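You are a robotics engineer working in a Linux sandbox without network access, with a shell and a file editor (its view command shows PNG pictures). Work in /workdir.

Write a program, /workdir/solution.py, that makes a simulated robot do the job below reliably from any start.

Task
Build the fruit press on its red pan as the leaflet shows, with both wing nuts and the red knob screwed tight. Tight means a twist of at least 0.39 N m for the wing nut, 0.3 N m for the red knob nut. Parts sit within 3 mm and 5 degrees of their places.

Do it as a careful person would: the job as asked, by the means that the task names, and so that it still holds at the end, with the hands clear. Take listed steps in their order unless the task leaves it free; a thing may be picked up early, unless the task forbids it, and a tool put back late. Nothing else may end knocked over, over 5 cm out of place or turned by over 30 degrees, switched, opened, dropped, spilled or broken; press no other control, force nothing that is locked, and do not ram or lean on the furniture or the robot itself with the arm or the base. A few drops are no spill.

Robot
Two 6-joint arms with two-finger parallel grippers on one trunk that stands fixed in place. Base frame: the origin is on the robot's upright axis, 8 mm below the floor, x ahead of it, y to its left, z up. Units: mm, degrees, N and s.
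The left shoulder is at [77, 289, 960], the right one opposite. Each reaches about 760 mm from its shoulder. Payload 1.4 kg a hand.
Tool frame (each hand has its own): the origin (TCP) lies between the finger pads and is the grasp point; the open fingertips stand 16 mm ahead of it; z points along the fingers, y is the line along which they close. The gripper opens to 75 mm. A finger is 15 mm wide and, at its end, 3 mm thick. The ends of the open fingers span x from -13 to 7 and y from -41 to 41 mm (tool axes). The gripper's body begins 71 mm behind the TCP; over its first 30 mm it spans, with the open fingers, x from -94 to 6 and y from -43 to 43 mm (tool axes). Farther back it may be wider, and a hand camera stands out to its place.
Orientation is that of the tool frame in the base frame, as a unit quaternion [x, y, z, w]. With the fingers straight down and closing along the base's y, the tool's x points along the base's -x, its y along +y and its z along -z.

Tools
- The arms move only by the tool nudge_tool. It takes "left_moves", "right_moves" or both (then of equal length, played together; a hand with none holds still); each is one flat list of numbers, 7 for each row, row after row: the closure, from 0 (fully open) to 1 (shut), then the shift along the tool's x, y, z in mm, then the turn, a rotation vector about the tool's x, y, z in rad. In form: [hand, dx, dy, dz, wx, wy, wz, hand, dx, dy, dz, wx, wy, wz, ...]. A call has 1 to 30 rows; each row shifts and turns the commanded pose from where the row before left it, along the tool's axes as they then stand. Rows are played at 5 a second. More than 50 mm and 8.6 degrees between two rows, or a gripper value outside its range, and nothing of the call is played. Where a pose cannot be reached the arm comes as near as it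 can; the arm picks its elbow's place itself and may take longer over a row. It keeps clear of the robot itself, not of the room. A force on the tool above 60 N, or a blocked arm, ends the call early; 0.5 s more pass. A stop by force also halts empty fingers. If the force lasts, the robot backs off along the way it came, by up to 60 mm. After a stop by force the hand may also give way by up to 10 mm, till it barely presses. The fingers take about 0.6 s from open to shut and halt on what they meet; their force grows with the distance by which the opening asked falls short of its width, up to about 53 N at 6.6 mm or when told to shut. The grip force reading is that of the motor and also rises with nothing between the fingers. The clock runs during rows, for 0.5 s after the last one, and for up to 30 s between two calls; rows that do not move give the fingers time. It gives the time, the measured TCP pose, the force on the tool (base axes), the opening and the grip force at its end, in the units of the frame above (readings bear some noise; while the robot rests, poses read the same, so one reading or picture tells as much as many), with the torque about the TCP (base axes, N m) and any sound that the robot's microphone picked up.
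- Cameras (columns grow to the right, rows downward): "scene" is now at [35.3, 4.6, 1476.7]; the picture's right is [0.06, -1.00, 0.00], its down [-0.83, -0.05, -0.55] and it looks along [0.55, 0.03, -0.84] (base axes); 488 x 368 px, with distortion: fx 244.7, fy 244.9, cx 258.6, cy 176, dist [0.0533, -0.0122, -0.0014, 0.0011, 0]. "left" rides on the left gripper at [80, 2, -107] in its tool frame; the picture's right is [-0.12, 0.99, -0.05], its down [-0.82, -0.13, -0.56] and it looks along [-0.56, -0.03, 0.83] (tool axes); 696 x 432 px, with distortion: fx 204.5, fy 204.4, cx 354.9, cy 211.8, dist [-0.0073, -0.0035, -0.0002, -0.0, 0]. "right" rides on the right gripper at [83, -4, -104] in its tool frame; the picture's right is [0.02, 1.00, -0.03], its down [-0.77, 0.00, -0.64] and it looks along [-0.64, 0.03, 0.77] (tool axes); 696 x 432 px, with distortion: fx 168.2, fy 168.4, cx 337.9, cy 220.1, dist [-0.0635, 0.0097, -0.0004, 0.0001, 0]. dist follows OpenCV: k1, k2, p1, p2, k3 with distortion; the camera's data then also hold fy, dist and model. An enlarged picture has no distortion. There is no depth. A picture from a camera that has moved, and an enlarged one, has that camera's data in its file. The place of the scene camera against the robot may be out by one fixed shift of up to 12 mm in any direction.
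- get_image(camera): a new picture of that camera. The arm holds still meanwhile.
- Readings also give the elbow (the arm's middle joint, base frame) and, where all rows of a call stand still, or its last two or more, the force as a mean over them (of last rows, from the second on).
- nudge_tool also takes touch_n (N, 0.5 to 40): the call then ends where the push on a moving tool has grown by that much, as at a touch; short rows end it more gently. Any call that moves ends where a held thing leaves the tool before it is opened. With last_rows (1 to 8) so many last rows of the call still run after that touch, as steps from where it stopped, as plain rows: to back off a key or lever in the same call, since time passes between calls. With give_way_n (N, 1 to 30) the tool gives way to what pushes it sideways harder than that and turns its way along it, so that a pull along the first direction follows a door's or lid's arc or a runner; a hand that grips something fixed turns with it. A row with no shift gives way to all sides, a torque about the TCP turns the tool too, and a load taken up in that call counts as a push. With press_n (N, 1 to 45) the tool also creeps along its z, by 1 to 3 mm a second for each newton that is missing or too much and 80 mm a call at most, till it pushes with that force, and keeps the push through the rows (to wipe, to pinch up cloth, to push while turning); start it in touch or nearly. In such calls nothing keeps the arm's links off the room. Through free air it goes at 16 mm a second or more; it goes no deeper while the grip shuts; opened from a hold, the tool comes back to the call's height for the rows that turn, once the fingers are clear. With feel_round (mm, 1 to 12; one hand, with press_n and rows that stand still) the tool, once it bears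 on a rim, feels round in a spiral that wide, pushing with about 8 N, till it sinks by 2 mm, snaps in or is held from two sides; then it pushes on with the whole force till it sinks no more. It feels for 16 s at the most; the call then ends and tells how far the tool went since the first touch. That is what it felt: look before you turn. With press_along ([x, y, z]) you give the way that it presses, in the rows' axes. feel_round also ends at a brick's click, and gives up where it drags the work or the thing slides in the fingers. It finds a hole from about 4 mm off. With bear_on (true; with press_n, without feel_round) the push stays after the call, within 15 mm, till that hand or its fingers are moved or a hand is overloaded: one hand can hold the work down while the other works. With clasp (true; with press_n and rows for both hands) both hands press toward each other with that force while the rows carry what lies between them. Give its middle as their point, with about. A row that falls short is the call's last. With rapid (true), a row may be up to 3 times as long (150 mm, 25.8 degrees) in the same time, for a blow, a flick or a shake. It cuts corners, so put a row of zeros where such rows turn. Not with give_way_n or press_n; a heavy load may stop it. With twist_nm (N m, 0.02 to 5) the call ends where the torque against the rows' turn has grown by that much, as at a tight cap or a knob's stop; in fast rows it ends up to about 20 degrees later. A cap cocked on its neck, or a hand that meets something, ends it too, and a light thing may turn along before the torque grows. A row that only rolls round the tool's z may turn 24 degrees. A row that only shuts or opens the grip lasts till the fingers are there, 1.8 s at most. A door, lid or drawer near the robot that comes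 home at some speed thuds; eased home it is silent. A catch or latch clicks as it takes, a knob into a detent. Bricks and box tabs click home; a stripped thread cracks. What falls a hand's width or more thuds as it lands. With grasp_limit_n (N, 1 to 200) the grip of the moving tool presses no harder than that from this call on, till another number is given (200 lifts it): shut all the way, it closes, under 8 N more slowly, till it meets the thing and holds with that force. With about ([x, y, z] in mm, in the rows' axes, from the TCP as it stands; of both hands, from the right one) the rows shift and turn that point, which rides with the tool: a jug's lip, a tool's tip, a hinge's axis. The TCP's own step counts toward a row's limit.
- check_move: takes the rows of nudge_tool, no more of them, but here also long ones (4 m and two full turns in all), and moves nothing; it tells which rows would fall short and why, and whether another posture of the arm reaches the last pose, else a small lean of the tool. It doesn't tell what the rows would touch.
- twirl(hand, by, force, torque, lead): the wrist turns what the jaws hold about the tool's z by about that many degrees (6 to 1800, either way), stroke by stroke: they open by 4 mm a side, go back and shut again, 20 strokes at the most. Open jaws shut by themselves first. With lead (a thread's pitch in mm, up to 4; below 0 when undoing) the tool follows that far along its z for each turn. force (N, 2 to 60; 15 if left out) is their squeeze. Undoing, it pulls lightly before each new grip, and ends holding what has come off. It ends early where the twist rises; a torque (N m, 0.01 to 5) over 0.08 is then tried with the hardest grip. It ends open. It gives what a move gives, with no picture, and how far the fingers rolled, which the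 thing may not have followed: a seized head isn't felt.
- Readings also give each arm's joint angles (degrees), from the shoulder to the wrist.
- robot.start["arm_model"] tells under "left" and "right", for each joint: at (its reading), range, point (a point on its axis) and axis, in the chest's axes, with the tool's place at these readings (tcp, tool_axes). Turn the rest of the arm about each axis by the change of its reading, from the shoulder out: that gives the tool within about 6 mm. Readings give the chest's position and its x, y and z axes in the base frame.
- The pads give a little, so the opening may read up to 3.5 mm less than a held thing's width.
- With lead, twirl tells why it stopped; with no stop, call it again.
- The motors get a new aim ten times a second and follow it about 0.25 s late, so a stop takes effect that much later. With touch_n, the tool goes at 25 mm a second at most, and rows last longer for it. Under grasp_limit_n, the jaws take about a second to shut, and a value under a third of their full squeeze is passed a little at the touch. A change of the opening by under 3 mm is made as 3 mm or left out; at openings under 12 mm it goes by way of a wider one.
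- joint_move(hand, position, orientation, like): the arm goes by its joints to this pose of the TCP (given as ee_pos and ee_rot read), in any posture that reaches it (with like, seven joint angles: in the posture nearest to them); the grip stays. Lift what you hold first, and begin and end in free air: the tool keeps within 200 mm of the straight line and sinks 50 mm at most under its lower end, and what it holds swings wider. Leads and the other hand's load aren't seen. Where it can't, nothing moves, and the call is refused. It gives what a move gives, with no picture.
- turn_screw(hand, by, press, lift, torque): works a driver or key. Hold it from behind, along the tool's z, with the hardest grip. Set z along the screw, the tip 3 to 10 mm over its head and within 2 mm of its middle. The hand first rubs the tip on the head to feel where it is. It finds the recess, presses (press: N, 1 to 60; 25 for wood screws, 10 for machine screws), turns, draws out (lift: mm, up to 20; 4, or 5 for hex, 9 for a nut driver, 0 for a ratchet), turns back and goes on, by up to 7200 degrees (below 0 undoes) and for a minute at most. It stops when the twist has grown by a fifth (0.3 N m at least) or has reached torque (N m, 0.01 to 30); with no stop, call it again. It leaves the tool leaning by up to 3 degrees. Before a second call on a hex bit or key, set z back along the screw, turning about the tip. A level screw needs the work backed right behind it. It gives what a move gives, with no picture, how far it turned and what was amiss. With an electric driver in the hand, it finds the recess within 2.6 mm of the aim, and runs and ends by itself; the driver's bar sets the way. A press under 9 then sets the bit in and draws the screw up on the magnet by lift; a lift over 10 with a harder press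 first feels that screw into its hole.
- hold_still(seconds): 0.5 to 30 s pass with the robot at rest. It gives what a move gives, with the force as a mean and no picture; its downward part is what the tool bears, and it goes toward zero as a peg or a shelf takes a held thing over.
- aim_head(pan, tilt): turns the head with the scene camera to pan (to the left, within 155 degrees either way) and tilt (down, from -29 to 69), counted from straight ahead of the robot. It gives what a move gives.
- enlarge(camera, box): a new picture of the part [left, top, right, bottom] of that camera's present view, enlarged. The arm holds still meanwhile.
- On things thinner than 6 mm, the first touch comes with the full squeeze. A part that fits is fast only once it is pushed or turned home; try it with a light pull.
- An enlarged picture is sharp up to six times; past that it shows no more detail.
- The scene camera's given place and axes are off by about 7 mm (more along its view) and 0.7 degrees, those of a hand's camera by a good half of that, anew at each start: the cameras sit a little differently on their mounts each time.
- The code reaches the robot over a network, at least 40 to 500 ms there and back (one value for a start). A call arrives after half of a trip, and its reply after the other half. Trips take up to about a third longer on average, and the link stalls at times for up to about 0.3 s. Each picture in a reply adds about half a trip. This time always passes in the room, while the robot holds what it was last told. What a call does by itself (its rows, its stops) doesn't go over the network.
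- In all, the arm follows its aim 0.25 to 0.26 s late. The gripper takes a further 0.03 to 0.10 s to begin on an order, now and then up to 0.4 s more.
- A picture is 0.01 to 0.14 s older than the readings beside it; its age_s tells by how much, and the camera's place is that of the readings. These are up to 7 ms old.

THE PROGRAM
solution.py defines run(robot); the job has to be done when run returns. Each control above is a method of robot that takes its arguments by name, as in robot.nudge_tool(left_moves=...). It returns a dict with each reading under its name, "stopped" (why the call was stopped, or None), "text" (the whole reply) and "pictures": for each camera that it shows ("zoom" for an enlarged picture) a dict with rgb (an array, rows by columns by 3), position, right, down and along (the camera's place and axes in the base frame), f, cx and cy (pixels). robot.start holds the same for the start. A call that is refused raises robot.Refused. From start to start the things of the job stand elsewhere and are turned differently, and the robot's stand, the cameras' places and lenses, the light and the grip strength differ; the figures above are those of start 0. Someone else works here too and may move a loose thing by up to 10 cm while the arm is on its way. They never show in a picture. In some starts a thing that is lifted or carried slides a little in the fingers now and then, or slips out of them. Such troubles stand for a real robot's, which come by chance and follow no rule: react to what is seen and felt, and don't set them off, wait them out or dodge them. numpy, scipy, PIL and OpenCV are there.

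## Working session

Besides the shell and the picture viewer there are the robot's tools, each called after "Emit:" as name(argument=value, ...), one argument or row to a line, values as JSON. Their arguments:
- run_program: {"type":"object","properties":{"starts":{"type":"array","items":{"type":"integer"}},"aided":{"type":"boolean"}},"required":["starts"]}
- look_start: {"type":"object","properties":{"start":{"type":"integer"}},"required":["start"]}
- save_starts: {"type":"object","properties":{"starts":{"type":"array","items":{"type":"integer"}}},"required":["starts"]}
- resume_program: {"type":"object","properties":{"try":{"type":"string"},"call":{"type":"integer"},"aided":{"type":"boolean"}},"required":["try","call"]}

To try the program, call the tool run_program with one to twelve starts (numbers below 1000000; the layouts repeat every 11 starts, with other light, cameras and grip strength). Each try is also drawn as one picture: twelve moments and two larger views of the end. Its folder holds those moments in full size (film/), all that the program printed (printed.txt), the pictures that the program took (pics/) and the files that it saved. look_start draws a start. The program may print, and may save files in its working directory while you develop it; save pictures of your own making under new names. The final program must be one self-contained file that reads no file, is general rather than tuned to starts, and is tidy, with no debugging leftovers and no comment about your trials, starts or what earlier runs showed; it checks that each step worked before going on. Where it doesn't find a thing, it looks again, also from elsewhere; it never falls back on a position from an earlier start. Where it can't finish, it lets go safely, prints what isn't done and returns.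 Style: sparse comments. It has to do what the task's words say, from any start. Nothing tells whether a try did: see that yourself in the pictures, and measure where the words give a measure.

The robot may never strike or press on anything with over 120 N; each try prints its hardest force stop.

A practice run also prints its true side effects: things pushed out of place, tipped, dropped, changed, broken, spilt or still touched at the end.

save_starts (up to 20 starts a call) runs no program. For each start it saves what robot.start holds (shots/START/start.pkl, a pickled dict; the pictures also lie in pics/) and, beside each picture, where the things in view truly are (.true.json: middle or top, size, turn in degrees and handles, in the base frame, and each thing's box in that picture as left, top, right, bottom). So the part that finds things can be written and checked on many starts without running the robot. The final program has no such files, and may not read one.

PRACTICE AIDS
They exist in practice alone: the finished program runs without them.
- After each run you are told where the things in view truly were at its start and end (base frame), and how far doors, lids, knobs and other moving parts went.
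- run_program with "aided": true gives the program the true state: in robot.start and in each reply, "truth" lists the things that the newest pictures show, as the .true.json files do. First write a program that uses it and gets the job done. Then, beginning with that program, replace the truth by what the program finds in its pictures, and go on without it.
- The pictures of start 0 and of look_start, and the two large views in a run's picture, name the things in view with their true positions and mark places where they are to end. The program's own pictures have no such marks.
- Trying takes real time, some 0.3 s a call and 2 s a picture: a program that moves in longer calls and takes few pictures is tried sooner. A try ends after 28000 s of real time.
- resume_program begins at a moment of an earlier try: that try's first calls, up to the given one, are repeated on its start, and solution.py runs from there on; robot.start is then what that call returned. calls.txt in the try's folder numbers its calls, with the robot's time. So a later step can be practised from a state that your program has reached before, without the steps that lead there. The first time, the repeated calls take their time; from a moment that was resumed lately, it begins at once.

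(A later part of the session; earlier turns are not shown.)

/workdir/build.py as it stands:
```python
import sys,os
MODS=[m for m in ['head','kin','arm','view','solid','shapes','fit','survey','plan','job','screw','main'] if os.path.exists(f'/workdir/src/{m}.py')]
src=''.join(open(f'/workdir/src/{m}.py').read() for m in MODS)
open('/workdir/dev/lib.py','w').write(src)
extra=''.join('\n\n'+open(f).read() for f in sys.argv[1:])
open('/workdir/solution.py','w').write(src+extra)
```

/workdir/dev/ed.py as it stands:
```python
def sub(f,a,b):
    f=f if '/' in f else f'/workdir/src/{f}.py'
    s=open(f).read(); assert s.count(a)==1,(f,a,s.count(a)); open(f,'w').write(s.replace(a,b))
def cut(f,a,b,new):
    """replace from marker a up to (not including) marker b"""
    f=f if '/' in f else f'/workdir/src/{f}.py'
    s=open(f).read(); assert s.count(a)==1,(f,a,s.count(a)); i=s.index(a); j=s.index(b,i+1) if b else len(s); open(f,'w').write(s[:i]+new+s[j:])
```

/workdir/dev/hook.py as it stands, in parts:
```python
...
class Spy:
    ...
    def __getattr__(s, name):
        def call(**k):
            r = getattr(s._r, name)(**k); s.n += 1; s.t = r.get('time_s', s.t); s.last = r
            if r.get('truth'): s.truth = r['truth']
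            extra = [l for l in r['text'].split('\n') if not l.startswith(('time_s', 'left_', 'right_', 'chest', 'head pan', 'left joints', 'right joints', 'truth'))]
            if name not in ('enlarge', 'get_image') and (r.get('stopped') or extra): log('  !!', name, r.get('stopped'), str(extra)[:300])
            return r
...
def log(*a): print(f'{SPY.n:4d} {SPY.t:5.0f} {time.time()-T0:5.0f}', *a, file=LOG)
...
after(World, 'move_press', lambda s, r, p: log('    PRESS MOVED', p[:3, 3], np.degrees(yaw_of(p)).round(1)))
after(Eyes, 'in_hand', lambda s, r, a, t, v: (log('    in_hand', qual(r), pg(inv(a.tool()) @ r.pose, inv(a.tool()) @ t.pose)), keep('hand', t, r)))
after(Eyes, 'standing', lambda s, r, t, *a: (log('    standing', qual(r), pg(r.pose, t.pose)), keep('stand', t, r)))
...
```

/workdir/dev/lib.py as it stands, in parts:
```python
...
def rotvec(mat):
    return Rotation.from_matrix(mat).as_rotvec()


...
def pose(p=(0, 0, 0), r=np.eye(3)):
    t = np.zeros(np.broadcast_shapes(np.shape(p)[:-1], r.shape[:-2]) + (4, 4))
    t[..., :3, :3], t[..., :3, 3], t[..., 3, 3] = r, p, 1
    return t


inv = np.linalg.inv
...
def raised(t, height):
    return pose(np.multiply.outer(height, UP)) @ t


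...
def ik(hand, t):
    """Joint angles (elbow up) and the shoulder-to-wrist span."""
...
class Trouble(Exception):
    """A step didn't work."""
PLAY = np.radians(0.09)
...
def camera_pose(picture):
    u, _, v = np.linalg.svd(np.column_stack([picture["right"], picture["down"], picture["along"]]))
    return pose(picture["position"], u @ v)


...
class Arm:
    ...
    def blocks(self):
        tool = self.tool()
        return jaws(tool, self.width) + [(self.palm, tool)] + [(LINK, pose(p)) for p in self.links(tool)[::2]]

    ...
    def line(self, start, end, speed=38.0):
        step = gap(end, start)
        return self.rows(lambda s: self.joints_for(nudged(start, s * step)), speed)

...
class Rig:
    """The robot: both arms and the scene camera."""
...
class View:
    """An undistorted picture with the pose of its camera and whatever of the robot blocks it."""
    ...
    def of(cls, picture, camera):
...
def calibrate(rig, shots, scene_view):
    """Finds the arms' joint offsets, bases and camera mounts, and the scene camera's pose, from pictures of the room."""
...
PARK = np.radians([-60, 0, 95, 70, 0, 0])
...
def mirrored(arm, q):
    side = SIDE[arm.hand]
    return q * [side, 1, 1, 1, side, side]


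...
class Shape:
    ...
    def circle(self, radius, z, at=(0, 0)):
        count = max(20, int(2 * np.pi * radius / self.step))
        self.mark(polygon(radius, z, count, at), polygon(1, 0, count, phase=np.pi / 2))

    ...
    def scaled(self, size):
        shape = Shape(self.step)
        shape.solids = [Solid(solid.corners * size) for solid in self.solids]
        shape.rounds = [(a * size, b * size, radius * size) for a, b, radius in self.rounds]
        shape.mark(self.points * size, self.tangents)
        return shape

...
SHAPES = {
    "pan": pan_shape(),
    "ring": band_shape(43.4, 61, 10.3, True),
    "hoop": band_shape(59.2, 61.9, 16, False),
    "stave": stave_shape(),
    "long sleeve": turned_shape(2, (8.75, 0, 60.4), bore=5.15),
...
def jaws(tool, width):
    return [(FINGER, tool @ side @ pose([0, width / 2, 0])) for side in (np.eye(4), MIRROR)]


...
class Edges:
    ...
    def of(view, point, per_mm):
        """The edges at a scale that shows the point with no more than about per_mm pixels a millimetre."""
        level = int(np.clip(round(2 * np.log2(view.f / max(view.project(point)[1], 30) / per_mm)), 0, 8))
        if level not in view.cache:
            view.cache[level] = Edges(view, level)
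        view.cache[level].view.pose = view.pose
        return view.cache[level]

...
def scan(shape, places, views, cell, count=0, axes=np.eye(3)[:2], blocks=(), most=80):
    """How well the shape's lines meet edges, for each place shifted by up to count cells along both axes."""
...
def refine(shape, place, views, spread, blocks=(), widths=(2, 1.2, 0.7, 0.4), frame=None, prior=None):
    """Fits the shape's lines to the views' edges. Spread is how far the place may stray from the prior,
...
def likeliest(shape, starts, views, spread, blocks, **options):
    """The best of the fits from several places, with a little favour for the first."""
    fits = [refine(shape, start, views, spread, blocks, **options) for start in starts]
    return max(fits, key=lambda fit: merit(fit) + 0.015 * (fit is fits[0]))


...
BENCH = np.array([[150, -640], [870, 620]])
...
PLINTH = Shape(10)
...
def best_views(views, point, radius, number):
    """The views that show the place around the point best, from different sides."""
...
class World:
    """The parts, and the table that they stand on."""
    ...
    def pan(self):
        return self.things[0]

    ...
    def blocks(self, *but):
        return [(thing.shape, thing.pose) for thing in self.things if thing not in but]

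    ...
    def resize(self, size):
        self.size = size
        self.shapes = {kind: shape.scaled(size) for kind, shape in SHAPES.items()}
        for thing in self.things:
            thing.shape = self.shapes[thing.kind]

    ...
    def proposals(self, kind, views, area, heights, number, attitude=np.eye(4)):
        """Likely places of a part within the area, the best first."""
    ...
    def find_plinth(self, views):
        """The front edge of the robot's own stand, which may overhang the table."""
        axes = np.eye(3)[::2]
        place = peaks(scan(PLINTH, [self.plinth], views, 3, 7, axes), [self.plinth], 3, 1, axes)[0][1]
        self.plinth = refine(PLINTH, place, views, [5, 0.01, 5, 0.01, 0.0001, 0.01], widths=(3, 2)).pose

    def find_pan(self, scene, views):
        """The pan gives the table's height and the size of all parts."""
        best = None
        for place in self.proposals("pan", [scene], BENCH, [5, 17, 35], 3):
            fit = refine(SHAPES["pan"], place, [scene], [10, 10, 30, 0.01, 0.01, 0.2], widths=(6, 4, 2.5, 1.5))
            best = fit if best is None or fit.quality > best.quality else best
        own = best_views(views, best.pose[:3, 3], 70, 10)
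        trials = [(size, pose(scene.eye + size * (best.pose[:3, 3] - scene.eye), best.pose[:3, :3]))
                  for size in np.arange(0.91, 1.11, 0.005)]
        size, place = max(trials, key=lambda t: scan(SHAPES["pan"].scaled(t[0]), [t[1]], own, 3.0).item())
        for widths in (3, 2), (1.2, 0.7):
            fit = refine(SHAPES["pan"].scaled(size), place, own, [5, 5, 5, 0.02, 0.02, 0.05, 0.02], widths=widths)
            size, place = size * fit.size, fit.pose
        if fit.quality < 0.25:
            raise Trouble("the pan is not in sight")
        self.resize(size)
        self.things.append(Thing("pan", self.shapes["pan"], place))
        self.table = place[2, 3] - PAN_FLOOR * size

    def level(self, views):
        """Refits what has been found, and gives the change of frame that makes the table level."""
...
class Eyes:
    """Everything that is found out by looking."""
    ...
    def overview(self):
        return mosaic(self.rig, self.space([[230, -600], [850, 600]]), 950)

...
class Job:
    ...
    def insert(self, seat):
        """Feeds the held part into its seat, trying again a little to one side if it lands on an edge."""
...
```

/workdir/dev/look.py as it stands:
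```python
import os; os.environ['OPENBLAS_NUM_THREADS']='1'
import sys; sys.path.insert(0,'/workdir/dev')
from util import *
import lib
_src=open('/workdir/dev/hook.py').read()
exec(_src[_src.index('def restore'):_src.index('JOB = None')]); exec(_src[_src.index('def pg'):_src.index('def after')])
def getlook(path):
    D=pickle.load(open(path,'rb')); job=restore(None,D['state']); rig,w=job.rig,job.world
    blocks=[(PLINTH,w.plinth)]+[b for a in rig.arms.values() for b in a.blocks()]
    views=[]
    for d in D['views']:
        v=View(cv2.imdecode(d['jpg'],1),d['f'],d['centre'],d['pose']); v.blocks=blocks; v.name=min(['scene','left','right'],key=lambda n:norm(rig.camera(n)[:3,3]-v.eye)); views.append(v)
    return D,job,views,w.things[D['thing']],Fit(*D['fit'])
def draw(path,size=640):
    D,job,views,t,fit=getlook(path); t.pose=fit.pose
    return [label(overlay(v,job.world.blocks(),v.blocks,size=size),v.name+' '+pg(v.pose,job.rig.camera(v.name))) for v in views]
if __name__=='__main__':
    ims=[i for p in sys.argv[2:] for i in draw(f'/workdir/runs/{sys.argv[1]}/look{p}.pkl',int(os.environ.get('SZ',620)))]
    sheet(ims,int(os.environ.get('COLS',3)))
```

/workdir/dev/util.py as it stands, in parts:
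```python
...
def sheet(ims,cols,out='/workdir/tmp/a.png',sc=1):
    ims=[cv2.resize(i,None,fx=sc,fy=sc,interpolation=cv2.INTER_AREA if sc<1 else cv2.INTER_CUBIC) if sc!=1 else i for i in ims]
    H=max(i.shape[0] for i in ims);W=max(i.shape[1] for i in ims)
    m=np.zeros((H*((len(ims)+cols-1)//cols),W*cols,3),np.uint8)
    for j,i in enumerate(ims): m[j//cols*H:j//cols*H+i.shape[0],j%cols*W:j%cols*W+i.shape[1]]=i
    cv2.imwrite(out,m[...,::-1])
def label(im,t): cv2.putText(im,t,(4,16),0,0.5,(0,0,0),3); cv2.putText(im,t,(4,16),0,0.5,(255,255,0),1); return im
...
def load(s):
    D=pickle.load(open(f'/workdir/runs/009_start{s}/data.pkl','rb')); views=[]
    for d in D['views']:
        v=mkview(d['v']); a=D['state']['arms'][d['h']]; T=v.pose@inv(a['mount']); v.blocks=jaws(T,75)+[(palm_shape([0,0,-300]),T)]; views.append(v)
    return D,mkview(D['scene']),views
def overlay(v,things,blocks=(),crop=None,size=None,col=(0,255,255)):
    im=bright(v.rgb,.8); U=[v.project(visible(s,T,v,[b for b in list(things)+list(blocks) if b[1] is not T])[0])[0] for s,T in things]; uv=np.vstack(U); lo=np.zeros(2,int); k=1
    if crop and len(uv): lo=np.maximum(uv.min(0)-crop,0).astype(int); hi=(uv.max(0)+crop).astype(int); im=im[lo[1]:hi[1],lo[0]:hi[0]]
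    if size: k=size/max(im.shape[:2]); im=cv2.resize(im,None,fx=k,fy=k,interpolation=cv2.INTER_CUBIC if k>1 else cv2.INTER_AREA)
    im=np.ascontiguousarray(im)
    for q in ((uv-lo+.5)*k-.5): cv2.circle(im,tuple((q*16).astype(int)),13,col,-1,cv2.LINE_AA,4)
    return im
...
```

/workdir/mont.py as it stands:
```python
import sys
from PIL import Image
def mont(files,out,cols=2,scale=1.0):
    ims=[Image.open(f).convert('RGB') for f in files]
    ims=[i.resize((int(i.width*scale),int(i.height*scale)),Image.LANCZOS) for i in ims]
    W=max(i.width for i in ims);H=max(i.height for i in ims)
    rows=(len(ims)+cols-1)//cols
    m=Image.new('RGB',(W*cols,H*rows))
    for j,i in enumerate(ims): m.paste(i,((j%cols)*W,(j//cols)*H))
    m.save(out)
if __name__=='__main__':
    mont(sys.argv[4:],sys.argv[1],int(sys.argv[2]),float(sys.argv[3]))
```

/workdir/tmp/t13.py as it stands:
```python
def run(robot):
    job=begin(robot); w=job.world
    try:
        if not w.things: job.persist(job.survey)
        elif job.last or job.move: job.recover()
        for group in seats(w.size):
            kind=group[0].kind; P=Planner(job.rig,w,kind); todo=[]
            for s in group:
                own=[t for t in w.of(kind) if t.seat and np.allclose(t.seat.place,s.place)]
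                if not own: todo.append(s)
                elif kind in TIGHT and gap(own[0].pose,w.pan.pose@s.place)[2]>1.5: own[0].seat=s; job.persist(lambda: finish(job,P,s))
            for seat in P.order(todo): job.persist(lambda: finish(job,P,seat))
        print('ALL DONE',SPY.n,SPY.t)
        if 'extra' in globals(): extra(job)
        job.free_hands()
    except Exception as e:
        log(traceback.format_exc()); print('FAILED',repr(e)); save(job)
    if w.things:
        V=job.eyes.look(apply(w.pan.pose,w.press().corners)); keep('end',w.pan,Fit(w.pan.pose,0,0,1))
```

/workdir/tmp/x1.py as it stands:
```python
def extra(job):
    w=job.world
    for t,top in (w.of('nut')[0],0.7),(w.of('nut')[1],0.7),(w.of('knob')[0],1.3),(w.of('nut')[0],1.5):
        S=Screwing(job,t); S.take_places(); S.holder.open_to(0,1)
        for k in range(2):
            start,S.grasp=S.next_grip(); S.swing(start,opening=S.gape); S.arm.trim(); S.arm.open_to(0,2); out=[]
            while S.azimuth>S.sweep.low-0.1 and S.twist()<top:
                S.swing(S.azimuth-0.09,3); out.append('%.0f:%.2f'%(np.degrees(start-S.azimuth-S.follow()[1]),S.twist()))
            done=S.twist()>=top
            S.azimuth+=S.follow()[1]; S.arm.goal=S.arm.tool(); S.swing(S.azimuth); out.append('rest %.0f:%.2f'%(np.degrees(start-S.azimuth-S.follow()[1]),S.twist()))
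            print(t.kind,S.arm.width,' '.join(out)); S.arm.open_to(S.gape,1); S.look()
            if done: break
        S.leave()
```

```bash
cd /workdir && cat > dev/replay.py <<'E'
import os; os.environ['OPENBLAS_NUM_THREADS']='1'
import sys,json,glob; sys.path.insert(0,'/workdir/dev')
from util import *
import lib
def pic(p): return json.load(open(p[:-4]+'.json'))|dict(rgb=cv2.imread(p)[...,::-1].copy())
def survey_data(run):
    """rig, shots, scene (uncalibrated) from the pictures of a run"""
    s=int(run.split('start')[1]); d=f'/workdir/runs/{run}/pics/'
    class R:
        start=pickle.load(open(f'/workdir/shots/{s}/start.pkl','rb')); Z=iter(sorted(glob.glob(d+'???_zoom.png')))
        def enlarge(self,**k): return dict(pictures=dict(zoom=pic(next(self.Z))))
    rig=Rig(R()); shots=[]
    for h,arm in rig.arms.items():
        last=mirrored(arm,PARK)[0]
        for p in sorted(glob.glob(d+f'???_{h}.png'))[1:12]:
            P=pic(p); q=ik(h,camera_pose(P)@inv(arm.mount))[0]; shots.append((arm,q,-PLAY*np.sign(q[0]-last),View.of(P,camera_pose(P)))); last=q[0]
        arm.q=arm.wish=mirrored(arm,PARK)
    w=World(); eyes=Eyes(rig,w)
    return rig,w,eyes,shots,eyes.overview()
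def calibrated(run):
    f=f'/workdir/tmp/cal_{run}.pkl'
    rig,w,eyes,shots,scene=survey_data(run)
    if os.path.exists(f):
        D=pickle.load(open(f,'rb')); w.clutter=D['clutter']; rig.scene=scene.pose=D['poses'][-1]
        for s,p in zip(shots,D['poses']): s[3].pose=p
        for h,a in rig.arms.items(): a.offset,a.base,a.mount=D[h]
    else:
        w.clutter=calibrate(rig,shots,scene)
        pickle.dump(dict(clutter=w.clutter,poses=[s[3].pose for s in shots]+[scene.pose])|{h:(a.offset,a.base,a.mount) for h,a in rig.arms.items()},open(f,'wb'))
    return rig,w,eyes,shots,scene
def views_of(w,shots,scene):
    for arm,_,_,view in shots:
        tool=view.pose@inv(arm.mount); view.blocks=jaws(tool,arm.width)+[(arm.palm,tool)]
    views=[scene]+[s[3] for s in shots]; w.find_plinth(views)
    for v in views: v.blocks.append((PLINTH,w.plinth))
    return views
def truth(s): return {t['name']:t for p in glob.glob(f'/workdir/shots/{s}/pics/*.true.json') for t in (lambda j: j if isinstance(j,list) else j['things'])(json.load(open(p)))}
E
cat > tmp/p1.py <<'E'
import sys; sys.path.insert(0,'/workdir/dev')
from replay import *
run=sys.argv[1]; rig,w,eyes,shots,scene=calibrated(run); views=views_of(w,shots,scene)
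print([ (k,v) for k,v in truth(int(run.split('start')[1])).items() if 'pan' in k])
best=None
for place in w.proposals("pan", [scene], BENCH, [5, 17, 35], 3):
    fit = refine(SHAPES["pan"], place, [scene], [10, 10, 30, 0.01, 0.01, 0.2], widths=(6, 4, 2.5, 1.5)); print(place[:3,3],fit.pose[:3,3],fit.quality)
    best = fit if best is None or fit.quality > best.quality else best
own = best_views(views, best.pose[:3, 3], 70, 10)
trials = [(size, pose(scene.eye + size * (best.pose[:3, 3] - scene.eye), best.pose[:3, :3])) for size in np.arange(0.91, 1.11, 0.005)]
for t in trials: print('%.3f'%t[0],t[1][:3,3],'%.3f'%scan(SHAPES["pan"].scaled(t[0]), [t[1]], own, 3.0).item())
w.find_pan(scene,views); print(w.size,w.pan.at,w.table,np.degrees(rotvec(w.pan.pose[:3,:3])))
ims=[overlay(v,[(w.pan.shape,w.pan.pose)],crop=25,size=520) for v in own[:6]]
w.level(views); print(w.size,w.pan.at,w.table)
sheet(ims,3)
E
python3 tmp/p1.py 027_start6
```

```text
[('press pan', {'name': 'press pan', 'centre': [425.0, -86.0, 840.0], 'size': [247.0, 187.0, 192.0], 'yaw': -73.0, 'tilt': 0, 'foot_top_z': [744.0, 936.0], 'box': [233, 178, 390, 318]})]
[410.  -83.5 777. ] [404.3 -82.2 783.3] 0.6257379921974856
[ 494.  -255.5  747. ] [ 492.5 -256.2  751.7] 0.25681525504168057
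[ 302.  -410.5  759. ] [ 299.5 -405.2  772.6] 0.3257160455614412
0.910 [370.6 -75.9 845. ] 0.014
0.915 [372.5 -76.3 841.6] 0.021
0.920 [374.4 -76.6 838.2] 0.020
0.925 [376.2 -77.  834.7] 0.021
0.930 [378.1 -77.3 831.3] 0.015
0.935 [380.  -77.7 827.9] 0.018
0.940 [381.9 -78.  824.5] 0.023
0.945 [383.7 -78.4 821. ] 0.023
0.950 [385.6 -78.7 817.6] 0.021
0.955 [387.5 -79.1 814.2] 0.024
0.960 [389.4 -79.4 810.7] 0.029
0.965 [391.2 -79.8 807.3] 0.031
0.970 [393.1 -80.1 803.9] 0.028
0.975 [395.  -80.5 800.4] 0.025
0.980 [396.8 -80.8 797. ] 0.020
0.985 [398.7 -81.2 793.6] 0.013
0.990 [400.6 -81.5 790.2] 0.010
0.995 [402.5 -81.9 786.7] 0.009
1.000 [404.3 -82.2 783.3] 0.006
1.005 [406.2 -82.6 779.9] -0.000
1.010 [408.1 -82.9 776.4] -0.001
1.015 [410.  -83.3 773. ] 0.009
1.020 [411.8 -83.6 769.6] 0.034
1.025 [413.7 -84.  766.2] 0.056
1.030 [415.6 -84.3 762.7] 0.078
1.035 [417.4 -84.7 759.3] 0.091
1.040 [419.3 -85.  755.9] 0.103
1.045 [421.2 -85.4 752.4] 0.114
1.050 [423.1 -85.7 749. ] 0.155
1.055 [424.9 -86.1 745.6] 0.167
1.060 [426.8 -86.4 742.2] 0.142
1.065 [428.7 -86.8 738.7] 0.096
1.070 [430.6 -87.1 735.3] 0.055
1.075 [432.4 -87.5 731.9] 0.038
1.080 [434.3 -87.8 728.4] 0.047
1.085 [436.2 -88.2 725. ] 0.056
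1.090 [438.  -88.5 721.6] 0.046
1.095 [439.9 -88.9 718.2] 0.022
1.100 [441.8 -89.2 714.7] 0.000
1.105 [443.7 -89.6 711.3] -0.011
1.110 [445.5 -89.9 707.9] -0.012
1.0636587151876329 [424.8 -86.8 747. ] 728.900798107276 [  0.2   0.6 106.4]
1.0635213908163548 [424.9 -86.8 746.4] 728.3509700662682
```

View /workdir/tmp/a.png

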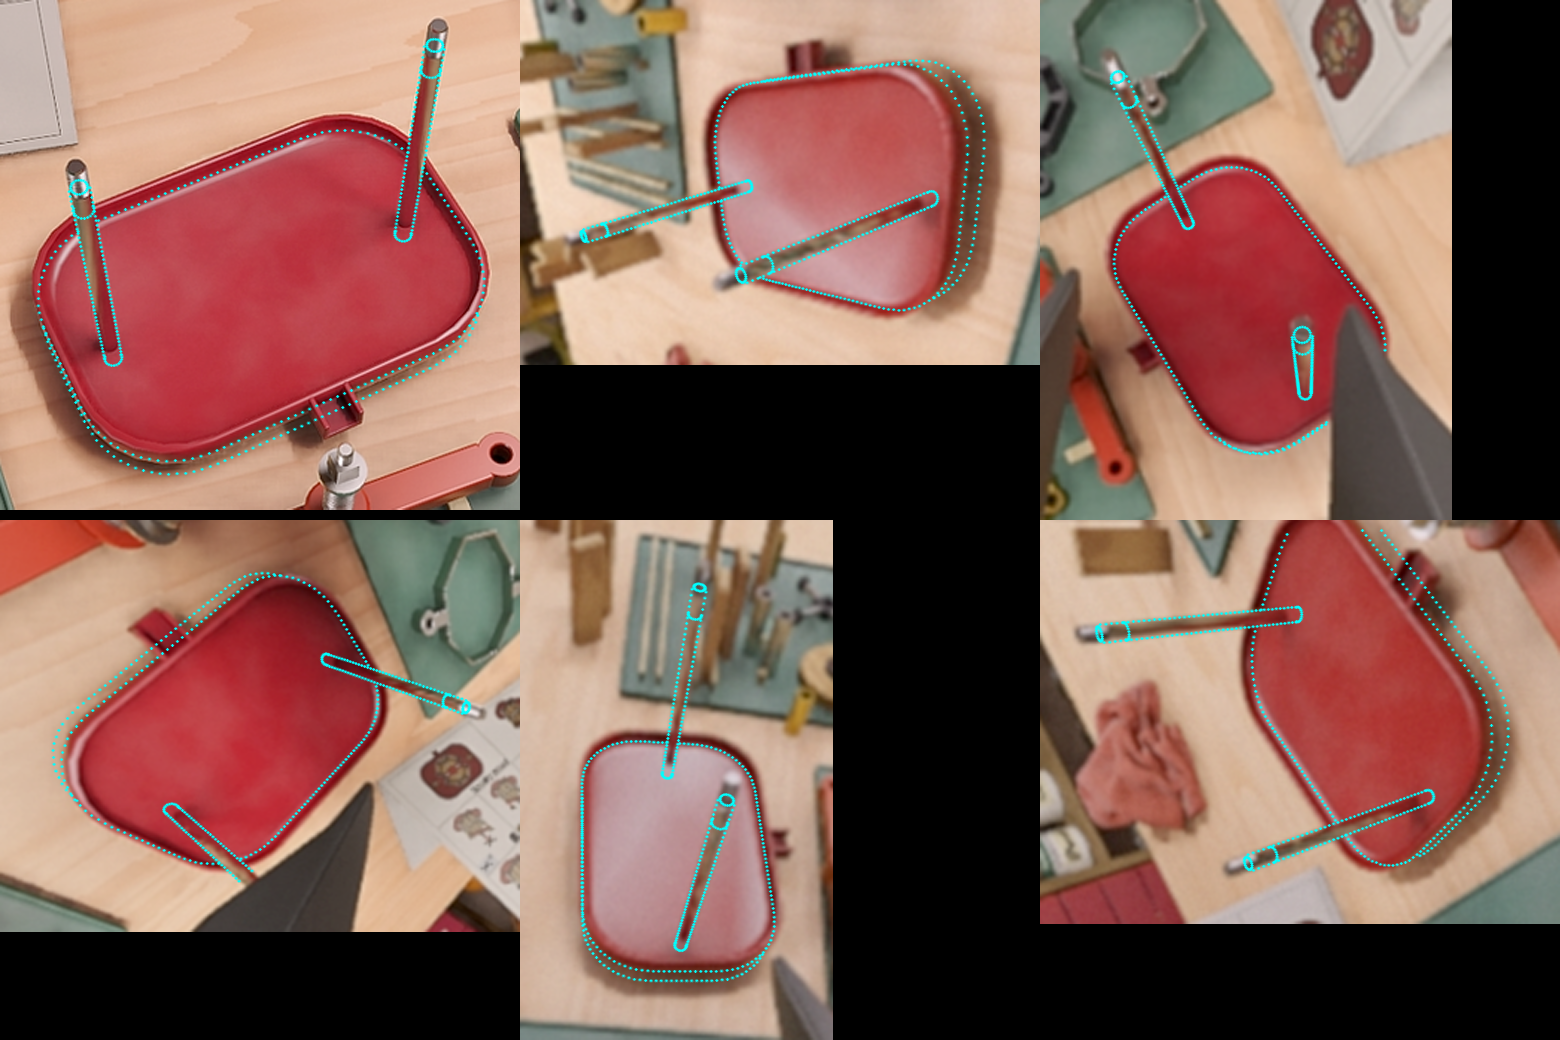

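```bash
cd /workdir && cat > tmp/p2.py <<'E'
import sys; sys.path.insert(0,'/workdir/dev')
from replay import *
run=sys.argv[1]; rig,w,eyes,shots,scene=calibrated(run); views=views_of(w,shots,scene)
w.find_pan(scene,views); own = best_views(views, w.pan.at, 70, 10); F=[]
for dz in range(-24,25,4):
    f=refine(w.pan.shape,raised(w.pan.pose,dz),own,[5, 5, 5, 0.02, 0.02, 0.05, 0.02],widths=(3,2,1.2,.7)); print(dz,f.pose[:3,3],'%.3f %.2f %.3f'%(f.quality,f.seen,f.size*w.size),'%.3f'%scan(w.pan.shape,[raised(w.pan.pose,dz)],own,2.0).item()); F.append(f)
f=max(F,key=merit); sh=SHAPES['pan'].scaled(w.size*f.size)
sheet([overlay(v,[(sh,f.pose)],crop=25,size=780) for v in own[:4]],2)
E
python3 tmp/p2.py 027_start6; cat src/solid.py
```

```text
-24 [425.6 -86.4 722.1] 0.337 9.12 1.064 0.086
-20 [423.9 -85.6 731.9] 0.358 9.08 1.066 0.087
-16 [424.1 -85.7 737.5] 0.369 9.05 1.064 0.091
-12 [424.3 -86.6 745.2] 0.442 9.01 1.060 0.089
-8 [424.7 -86.8 746.4] 0.467 9.00 1.062 0.104
-4 [425.3 -86.8 746.7] 0.468 9.00 1.065 0.142
0 [425.4 -86.8 746.9] 0.468 9.00 1.065 0.176
4 [424.9 -86.6 748. ] 0.467 8.99 1.068 0.169
8 [425.1 -85.8 762.5] 0.624 8.94 1.062 0.180
12 [425.2 -85.8 762.8] 0.627 8.94 1.060 0.236
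16 [425.3 -85.8 762.9] 0.627 8.94 1.060 0.264
20 [425.3 -86.  763. ] 0.627 8.94 1.060 0.208
24 [425.3 -86.  763. ] 0.627 8.94 1.059 0.134


def polygon(radius, z, sides=24, at=(0, 0), phase=0.0):
    a = phase + np.arange(sides) * 2 * np.pi / sides
    return np.c_[at[0] + radius * np.cos(a), at[1] + radius * np.sin(a), np.full(sides, float(z))]


def octagon(apothem, z):
    return polygon(apothem / np.cos(np.pi / 8), z, 8, phase=np.pi / 8)


def oblong(x0, x1, y0, y1, z):
    return np.array([[x0, y0, z], [x1, y0, z], [x1, y1, z], [x0, y1, z]], float)


def square(half, z):
    return oblong(-half, half, -half, half, z)


def turned(points, angle):
    return np.asarray(points, float) @ rot_z(angle).T


def between(a, b, count):
    return a + np.outer((np.arange(count) + 0.5) / count, b - a)


class Solid:
    """A convex body given by its corners."""

    def __init__(self, *corners):
        self.corners = np.vstack(corners)
        hull = ConvexHull(self.corners)
        self.faces = self.corners[hull.simplices]
        self.planes = hull.equations[np.unique(hull.equations.round(4), axis=0, return_index=True)[1]]
        self.middle = (self.corners.min(axis=0) + self.corners.max(axis=0)) / 2
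        self.radius = np.linalg.norm(self.corners - self.middle, axis=1).max()

    def distance(self, points):
        return (points @ self.planes[:, :3].T + self.planes[:, 3]).max(axis=-1)

    def hides(self, points, eye, grow):
        rays = eye - points
        rate = rays @ self.planes[:, :3].T
        cross = (grow - points @ self.planes[:, :3].T - self.planes[:, 3]) / np.where(rate == 0, 1e-9, rate)
        return np.where(rate < 0, cross, 0).max(axis=1).clip(0) < np.where(rate >= 0, cross, 1).min(axis=1).clip(None, 1)

    def skin(self, step):
        """Points on the surface, about step apart."""
        points = [self.corners]
        for a, b, c in self.faces:
            count = int(1.5 * max(np.linalg.norm(b - a), np.linalg.norm(c - a), np.linalg.norm(c - b)) / step) + 1
            i, j = np.triu_indices(count + 1)
            points.append(a + np.outer(i / count, b - a) + np.outer(1 - j / count, c - a))
        points = np.vstack(points)
        return points[np.unique(np.round(points / step), axis=0, return_index=True)[1]]


class Shape:
    """Convex solids, and the lines and round outlines by which a part is seen."""

    def __init__(self, step=3.0):
        self.step = step
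        self.solids, self.rounds = [], []
        self.points, self.tangents = np.zeros((0, 3)), np.zeros((0, 3))

    def solid(self, *corners):
        self.solids.append(Solid(*corners))

    def mark(self, points, tangents):
        self.points = np.vstack([self.points, points])
        self.tangents = np.vstack([self.tangents, np.broadcast_to(tangents, points.shape)])

    def lines(self, starts, ends):
        for a, b in zip(starts, ends):
            self.mark(between(a, b, max(1, int(np.linalg.norm(b - a) / self.step))), unit(b - a))

    def loops(self, *loops):
        for corners in loops:
            self.lines(corners, np.roll(corners, -1, axis=0))

    def circle(self, radius, z, at=(0, 0)):
        count = max(20, int(2 * np.pi * radius / self.step))
        self.mark(polygon(radius, z, count, at), polygon(1, 0, count, phase=np.pi / 2))

    def prism(self, bottom, top):
        self.solid(bottom, top)
        self.loops(bottom, top)
        self.lines(bottom, top)

    def round(self, a, b, radius):
        a, b = np.array(a, float), np.array(b, float)
        ring = polygon(radius, 0, 16) @ Rotation.align_vectors([b - a], [UP])[0].as_matrix().T
        self.solid(a + ring, b + ring)
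        self.rounds.append((a, b, radius))

    def post(self, radius, z0, z1, at=(0, 0), bore=0):
        self.round([*at, z0], [*at, z1], radius)
        self.circle(radius, z0, at)
        self.circle(radius, z1, at)
        if bore:
            self.circle(bore, z1 - 0.3, at)

    def scaled(self, size):
        shape = Shape(self.step)
        shape.solids = [Solid(solid.corners * size) for solid in self.solids]
        shape.rounds = [(a * size, b * size, radius * size) for a, b, radius in self.rounds]
        shape.mark(self.points * size, self.tangents)
        return shape

    def add(self, other, place):
        self.solids += [Solid(apply(place, solid.corners)) for solid in other.solids]
        self.rounds += [(apply(place, a), apply(place, b), radius) for a, b, radius in other.rounds]
        self.mark(apply(place, other.points), other.tangents @ place[:3, :3].T)

    def corners(self):
        return np.vstack([solid.corners for solid in self.solids])

    def skin(self):
        return np.vstack([solid.skin(self.step + 2) for solid in self.solids])

    def core(self):
        return np.vstack([(solid.corners + solid.corners.mean(axis=0)) / 2 for solid in self.solids])

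    def distance(self, points):
        return np.min([solid.distance(points) for solid in self.solids], axis=0)

    def balls(self):
        return np.array([solid.middle for solid in self.solids]), np.array([solid.radius for solid in self.solids])

    def outline(self, eye):
        """Points and directions of all lines, with those that round surfaces show to the eye."""
        points, tangents = [self.points], [self.tangents]
        for a, b, radius in self.rounds:
            axis, count = unit(b - a), max(2, int(np.linalg.norm(b - a) / self.step))
            facing = eye - a - (eye - a) @ axis * axis
            lean = min(radius / np.linalg.norm(facing), 0.99)
            facing = unit(facing)
            aside = np.sqrt(1 - lean ** 2) * np.cross(axis, facing)
            points += [between(a, b, count) + radius * (lean * facing + side * aside) for side in (-1, 1)]
            tangents.append(np.tile(axis, (2 * count, 1)))
        return np.vstack(points), np.vstack(tangents)

    def hides(self, points, eye, grow):
        middles, radii = self.balls
        rays = unit(points - eye)
        along = (middles - eye) @ rays.T
        close = ((middles - eye) ** 2).sum(axis=1)[:, None] - along ** 2 < (radii[:, None] + abs(grow)) ** 2
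        hidden = np.zeros(len(points), bool)
        for k in np.flatnonzero(close.any(axis=1)):
            if self.solids[k].distance(eye) > 3:
                hidden[close[k]] |= self.solids[k].hides(points[close[k]], eye, grow)
        return hidden
```

View /workdir/tmp/a.png

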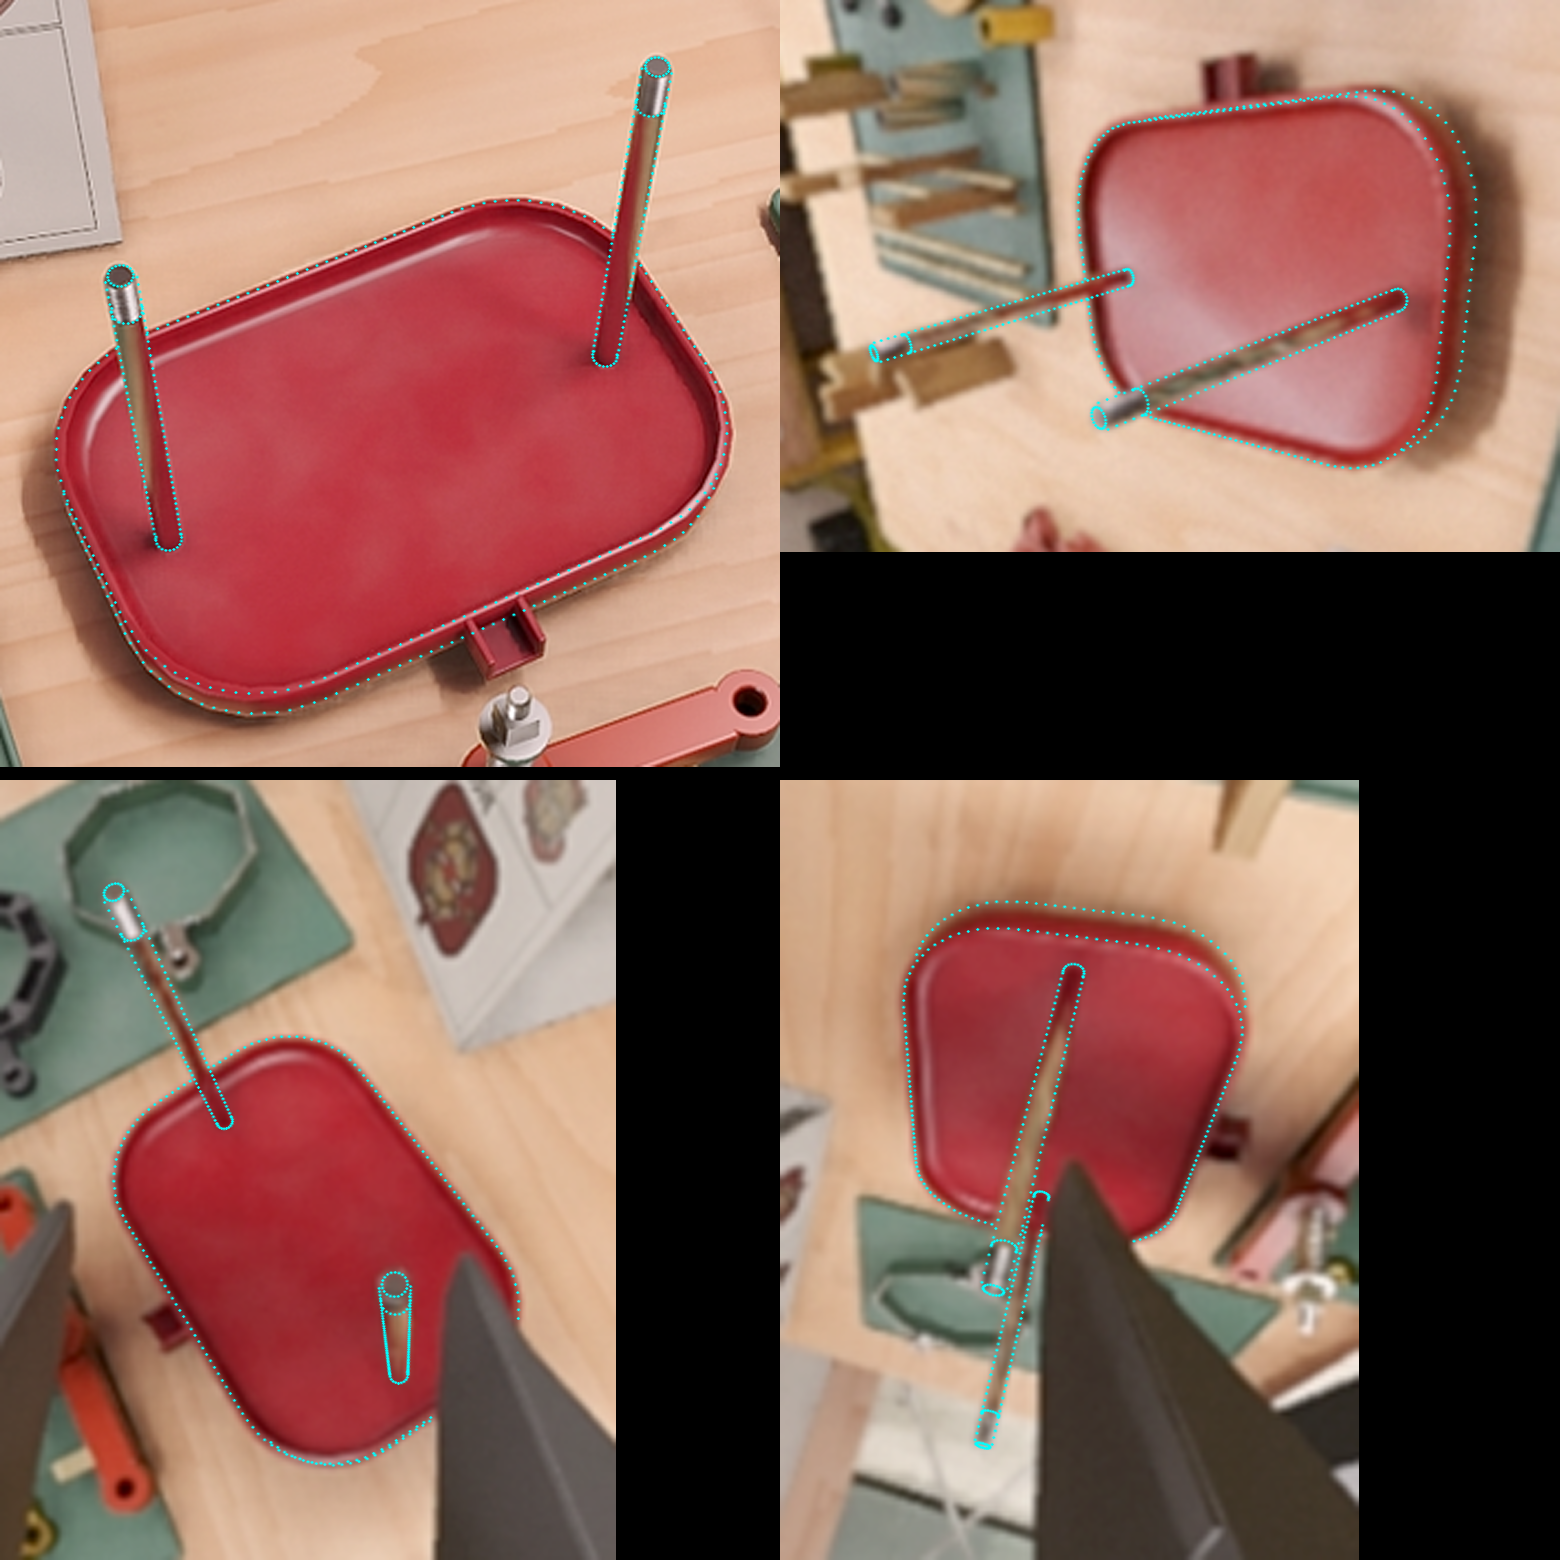

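```bash
cd /workdir && python3 - <<'E'
import sys; sys.path.insert(0,'dev')
from ed import *
cut('survey','        best = None\n        for place in self.proposals("pan"','        self.resize(size)\n        self.things.append','''        rough = likeliest(SHAPES["pan"], self.proposals("pan", [scene], BENCH, [5, 17, 35], 3), [scene],
                          [10, 10, 30, 0.01, 0.01, 0.2], (), widths=(6, 4, 2.5, 1.5)).pose
        own = best_views(views, rough[:3, 3], 70, 10)
        trials = [(size, pose(scene.eye + size * (rough[:3, 3] - scene.eye), rough[:3, :3])) for size in np.arange(0.89, 1.13, 0.005)]
        size, place = max(trials, key=lambda t: scan(SHAPES["pan"].scaled(t[0]), [t[1]], own, 3.0).item())
        for heights in range(-24, 25, 6), [0]:
            fit = likeliest(SHAPES["pan"].scaled(size), raised(place, heights), own, [5, 5, 5, 0.02, 0.02, 0.05, 0.02], (),
                            widths=(3, 2, 1.2, 0.7))
            size, place = size * fit.size, fit.pose
        if fit.quality < 0.3:
            raise Trouble("the pan is not in sight")
''')
sub('/workdir/dev/hook.py',"lambda s, r, a, t, v: (log('    in_hand'","lambda s, r, a, t, v, *k: (log('    in_hand'")
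sub('/workdir/dev/hook.py',"'right joints', 'truth'))]","'right joints', 'truth', 'stops so far'))]")
E
python3 build.py dev/hook.py tmp/x1.py tmp/t13.py; ls runs/027_start8 runs/027_start8/pics | tail -22; grep -h anchor runs/027_start[358]/log.txt; python3 - <<'E'
import sys; sys.path.insert(0,'/workdir/dev')
from look import *
ims=[]
for r in '027_start3','027_start8':
    import glob
    ims+=draw(glob.glob(f'/workdir/runs/{r}/look*_end.pkl')[0],600)
sheet(ims,3)
E
```

```text
073_zoom.json
073_zoom.png
074_zoom.json
074_zoom.png
075_zoom.json
075_zoom.png
083_zoom.json
083_zoom.png
084_zoom.json
084_zoom.png
091_zoom.json
091_zoom.png
092_zoom.json
092_zoom.png
093_zoom.json
093_zoom.png
094_zoom.json
094_zoom.png
095_zoom.json
095_zoom.png
096_zoom.json
096_zoom.png
  70   149   263     anchor q0.48 s1.2 [-0.6 -0.5  0. ][ 0.  -0.   0.3]
  76   174   289     anchor q0.61 s1.2 [-0.8 -0.4  0. ][ 0.  0. -0.]
  74   174   307     anchor q0.42 s1.4 [0.3 0.4 0. ][-0.  -0.   0.2]
```

View /workdir/tmp/a.png

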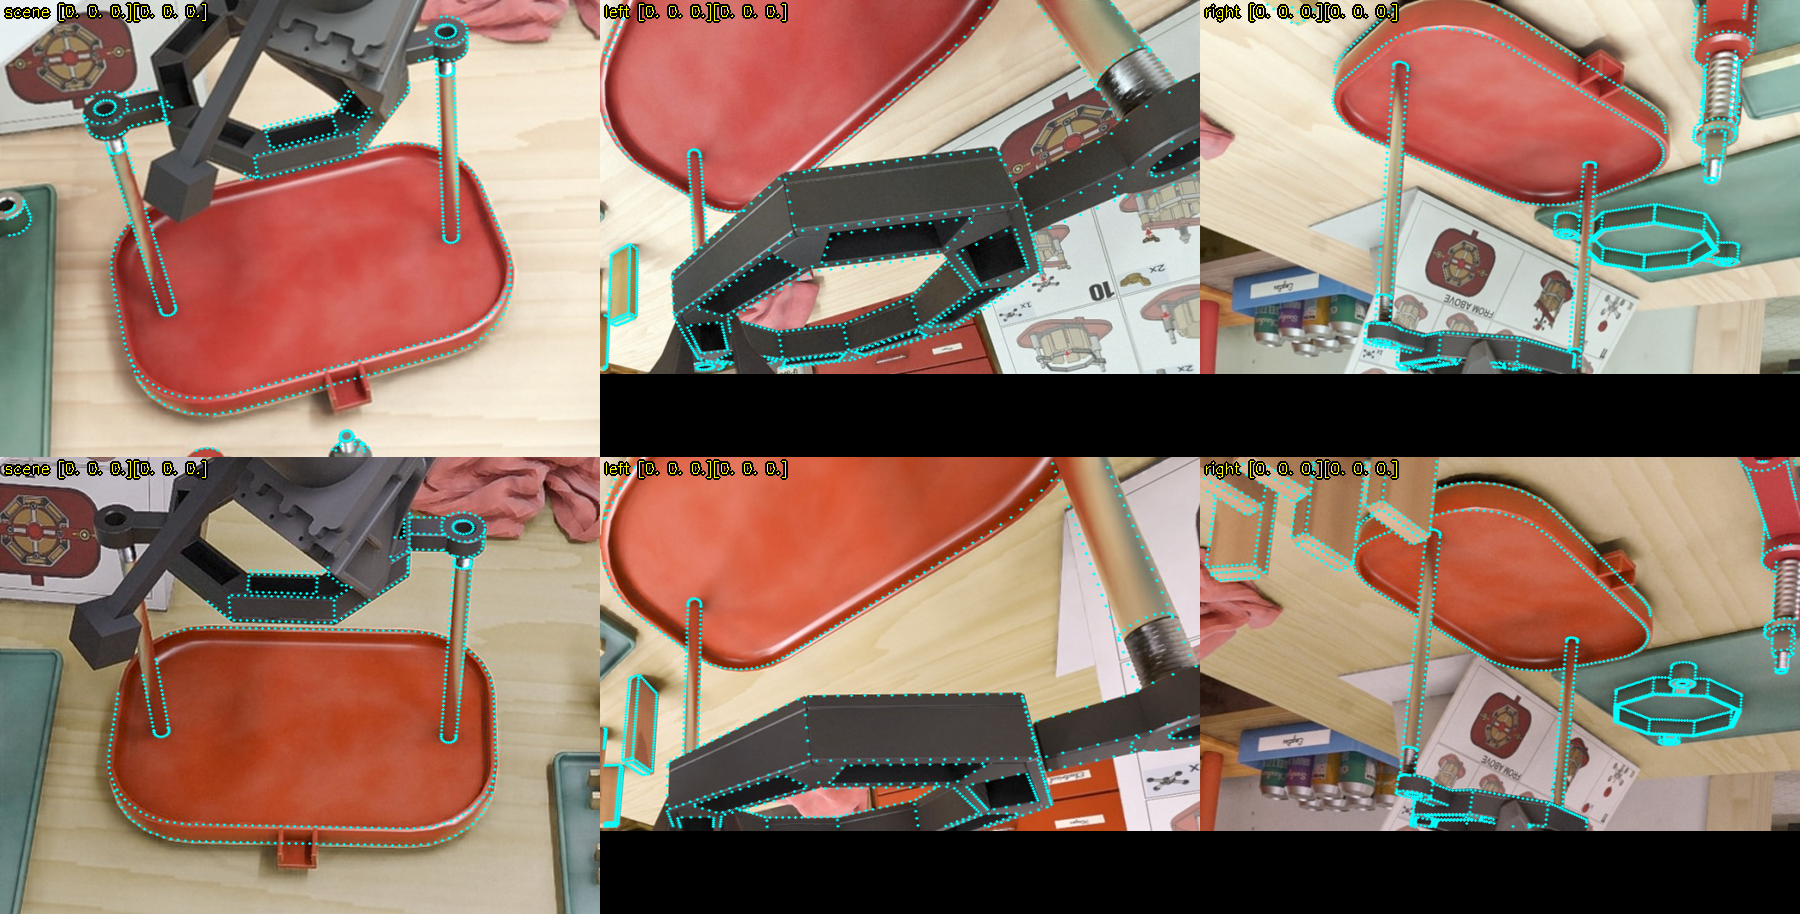

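```bash
cd /workdir && cat > tmp/p3.py <<'E'
import sys; sys.path.insert(0,'/workdir/dev')
from util import *
ims=[]
for s in range(11):
    D=pickle.load(open(f'/workdir/runs/009_start{s}/data.pkl','rb')); C=D['cloud'] if 'cloud' in D else pickle.load(open(f'tmp/w{s}.pkl','rb'))['clutter']
    W=pickle.load(open(f'tmp/w{s}.pkl','rb'))
    im=np.full((380,460,3),255,np.uint8); P=lambda p:(int(230-p[1]/5),int(300-p[0]/5))
    for y in range(-1000,1001,200): cv2.line(im,P((-400,y)),P((1500,y)),(215,215,215) if abs(y)!=600 else (120,120,120),1)
    for x in range(-400,1501,200): cv2.line(im,P((x,-1200)),P((x,1200)),(215,215,215) if x else (120,120,120),1)
    for p in C[np.argsort(C[:,2])]:
        h=p[2]-W['table']
        if h>-15: cv2.circle(im,P(p),1,(200,170,110) if h<15 else (0,170,0) if h<200 else (255,0,0) if h<600 else (0,0,255),-1)
    ims.append(label(im,str(s)))
sheet(ims,4)
E
python3 tmp/p3.py; python3 mont.py tmp/b.png 4 0.95 $(for s in 0 1 2 3 4 5 6 7 8 9 10; do ls shots/$s/pics/*scene.png; done)
```

```text
(no output)
```

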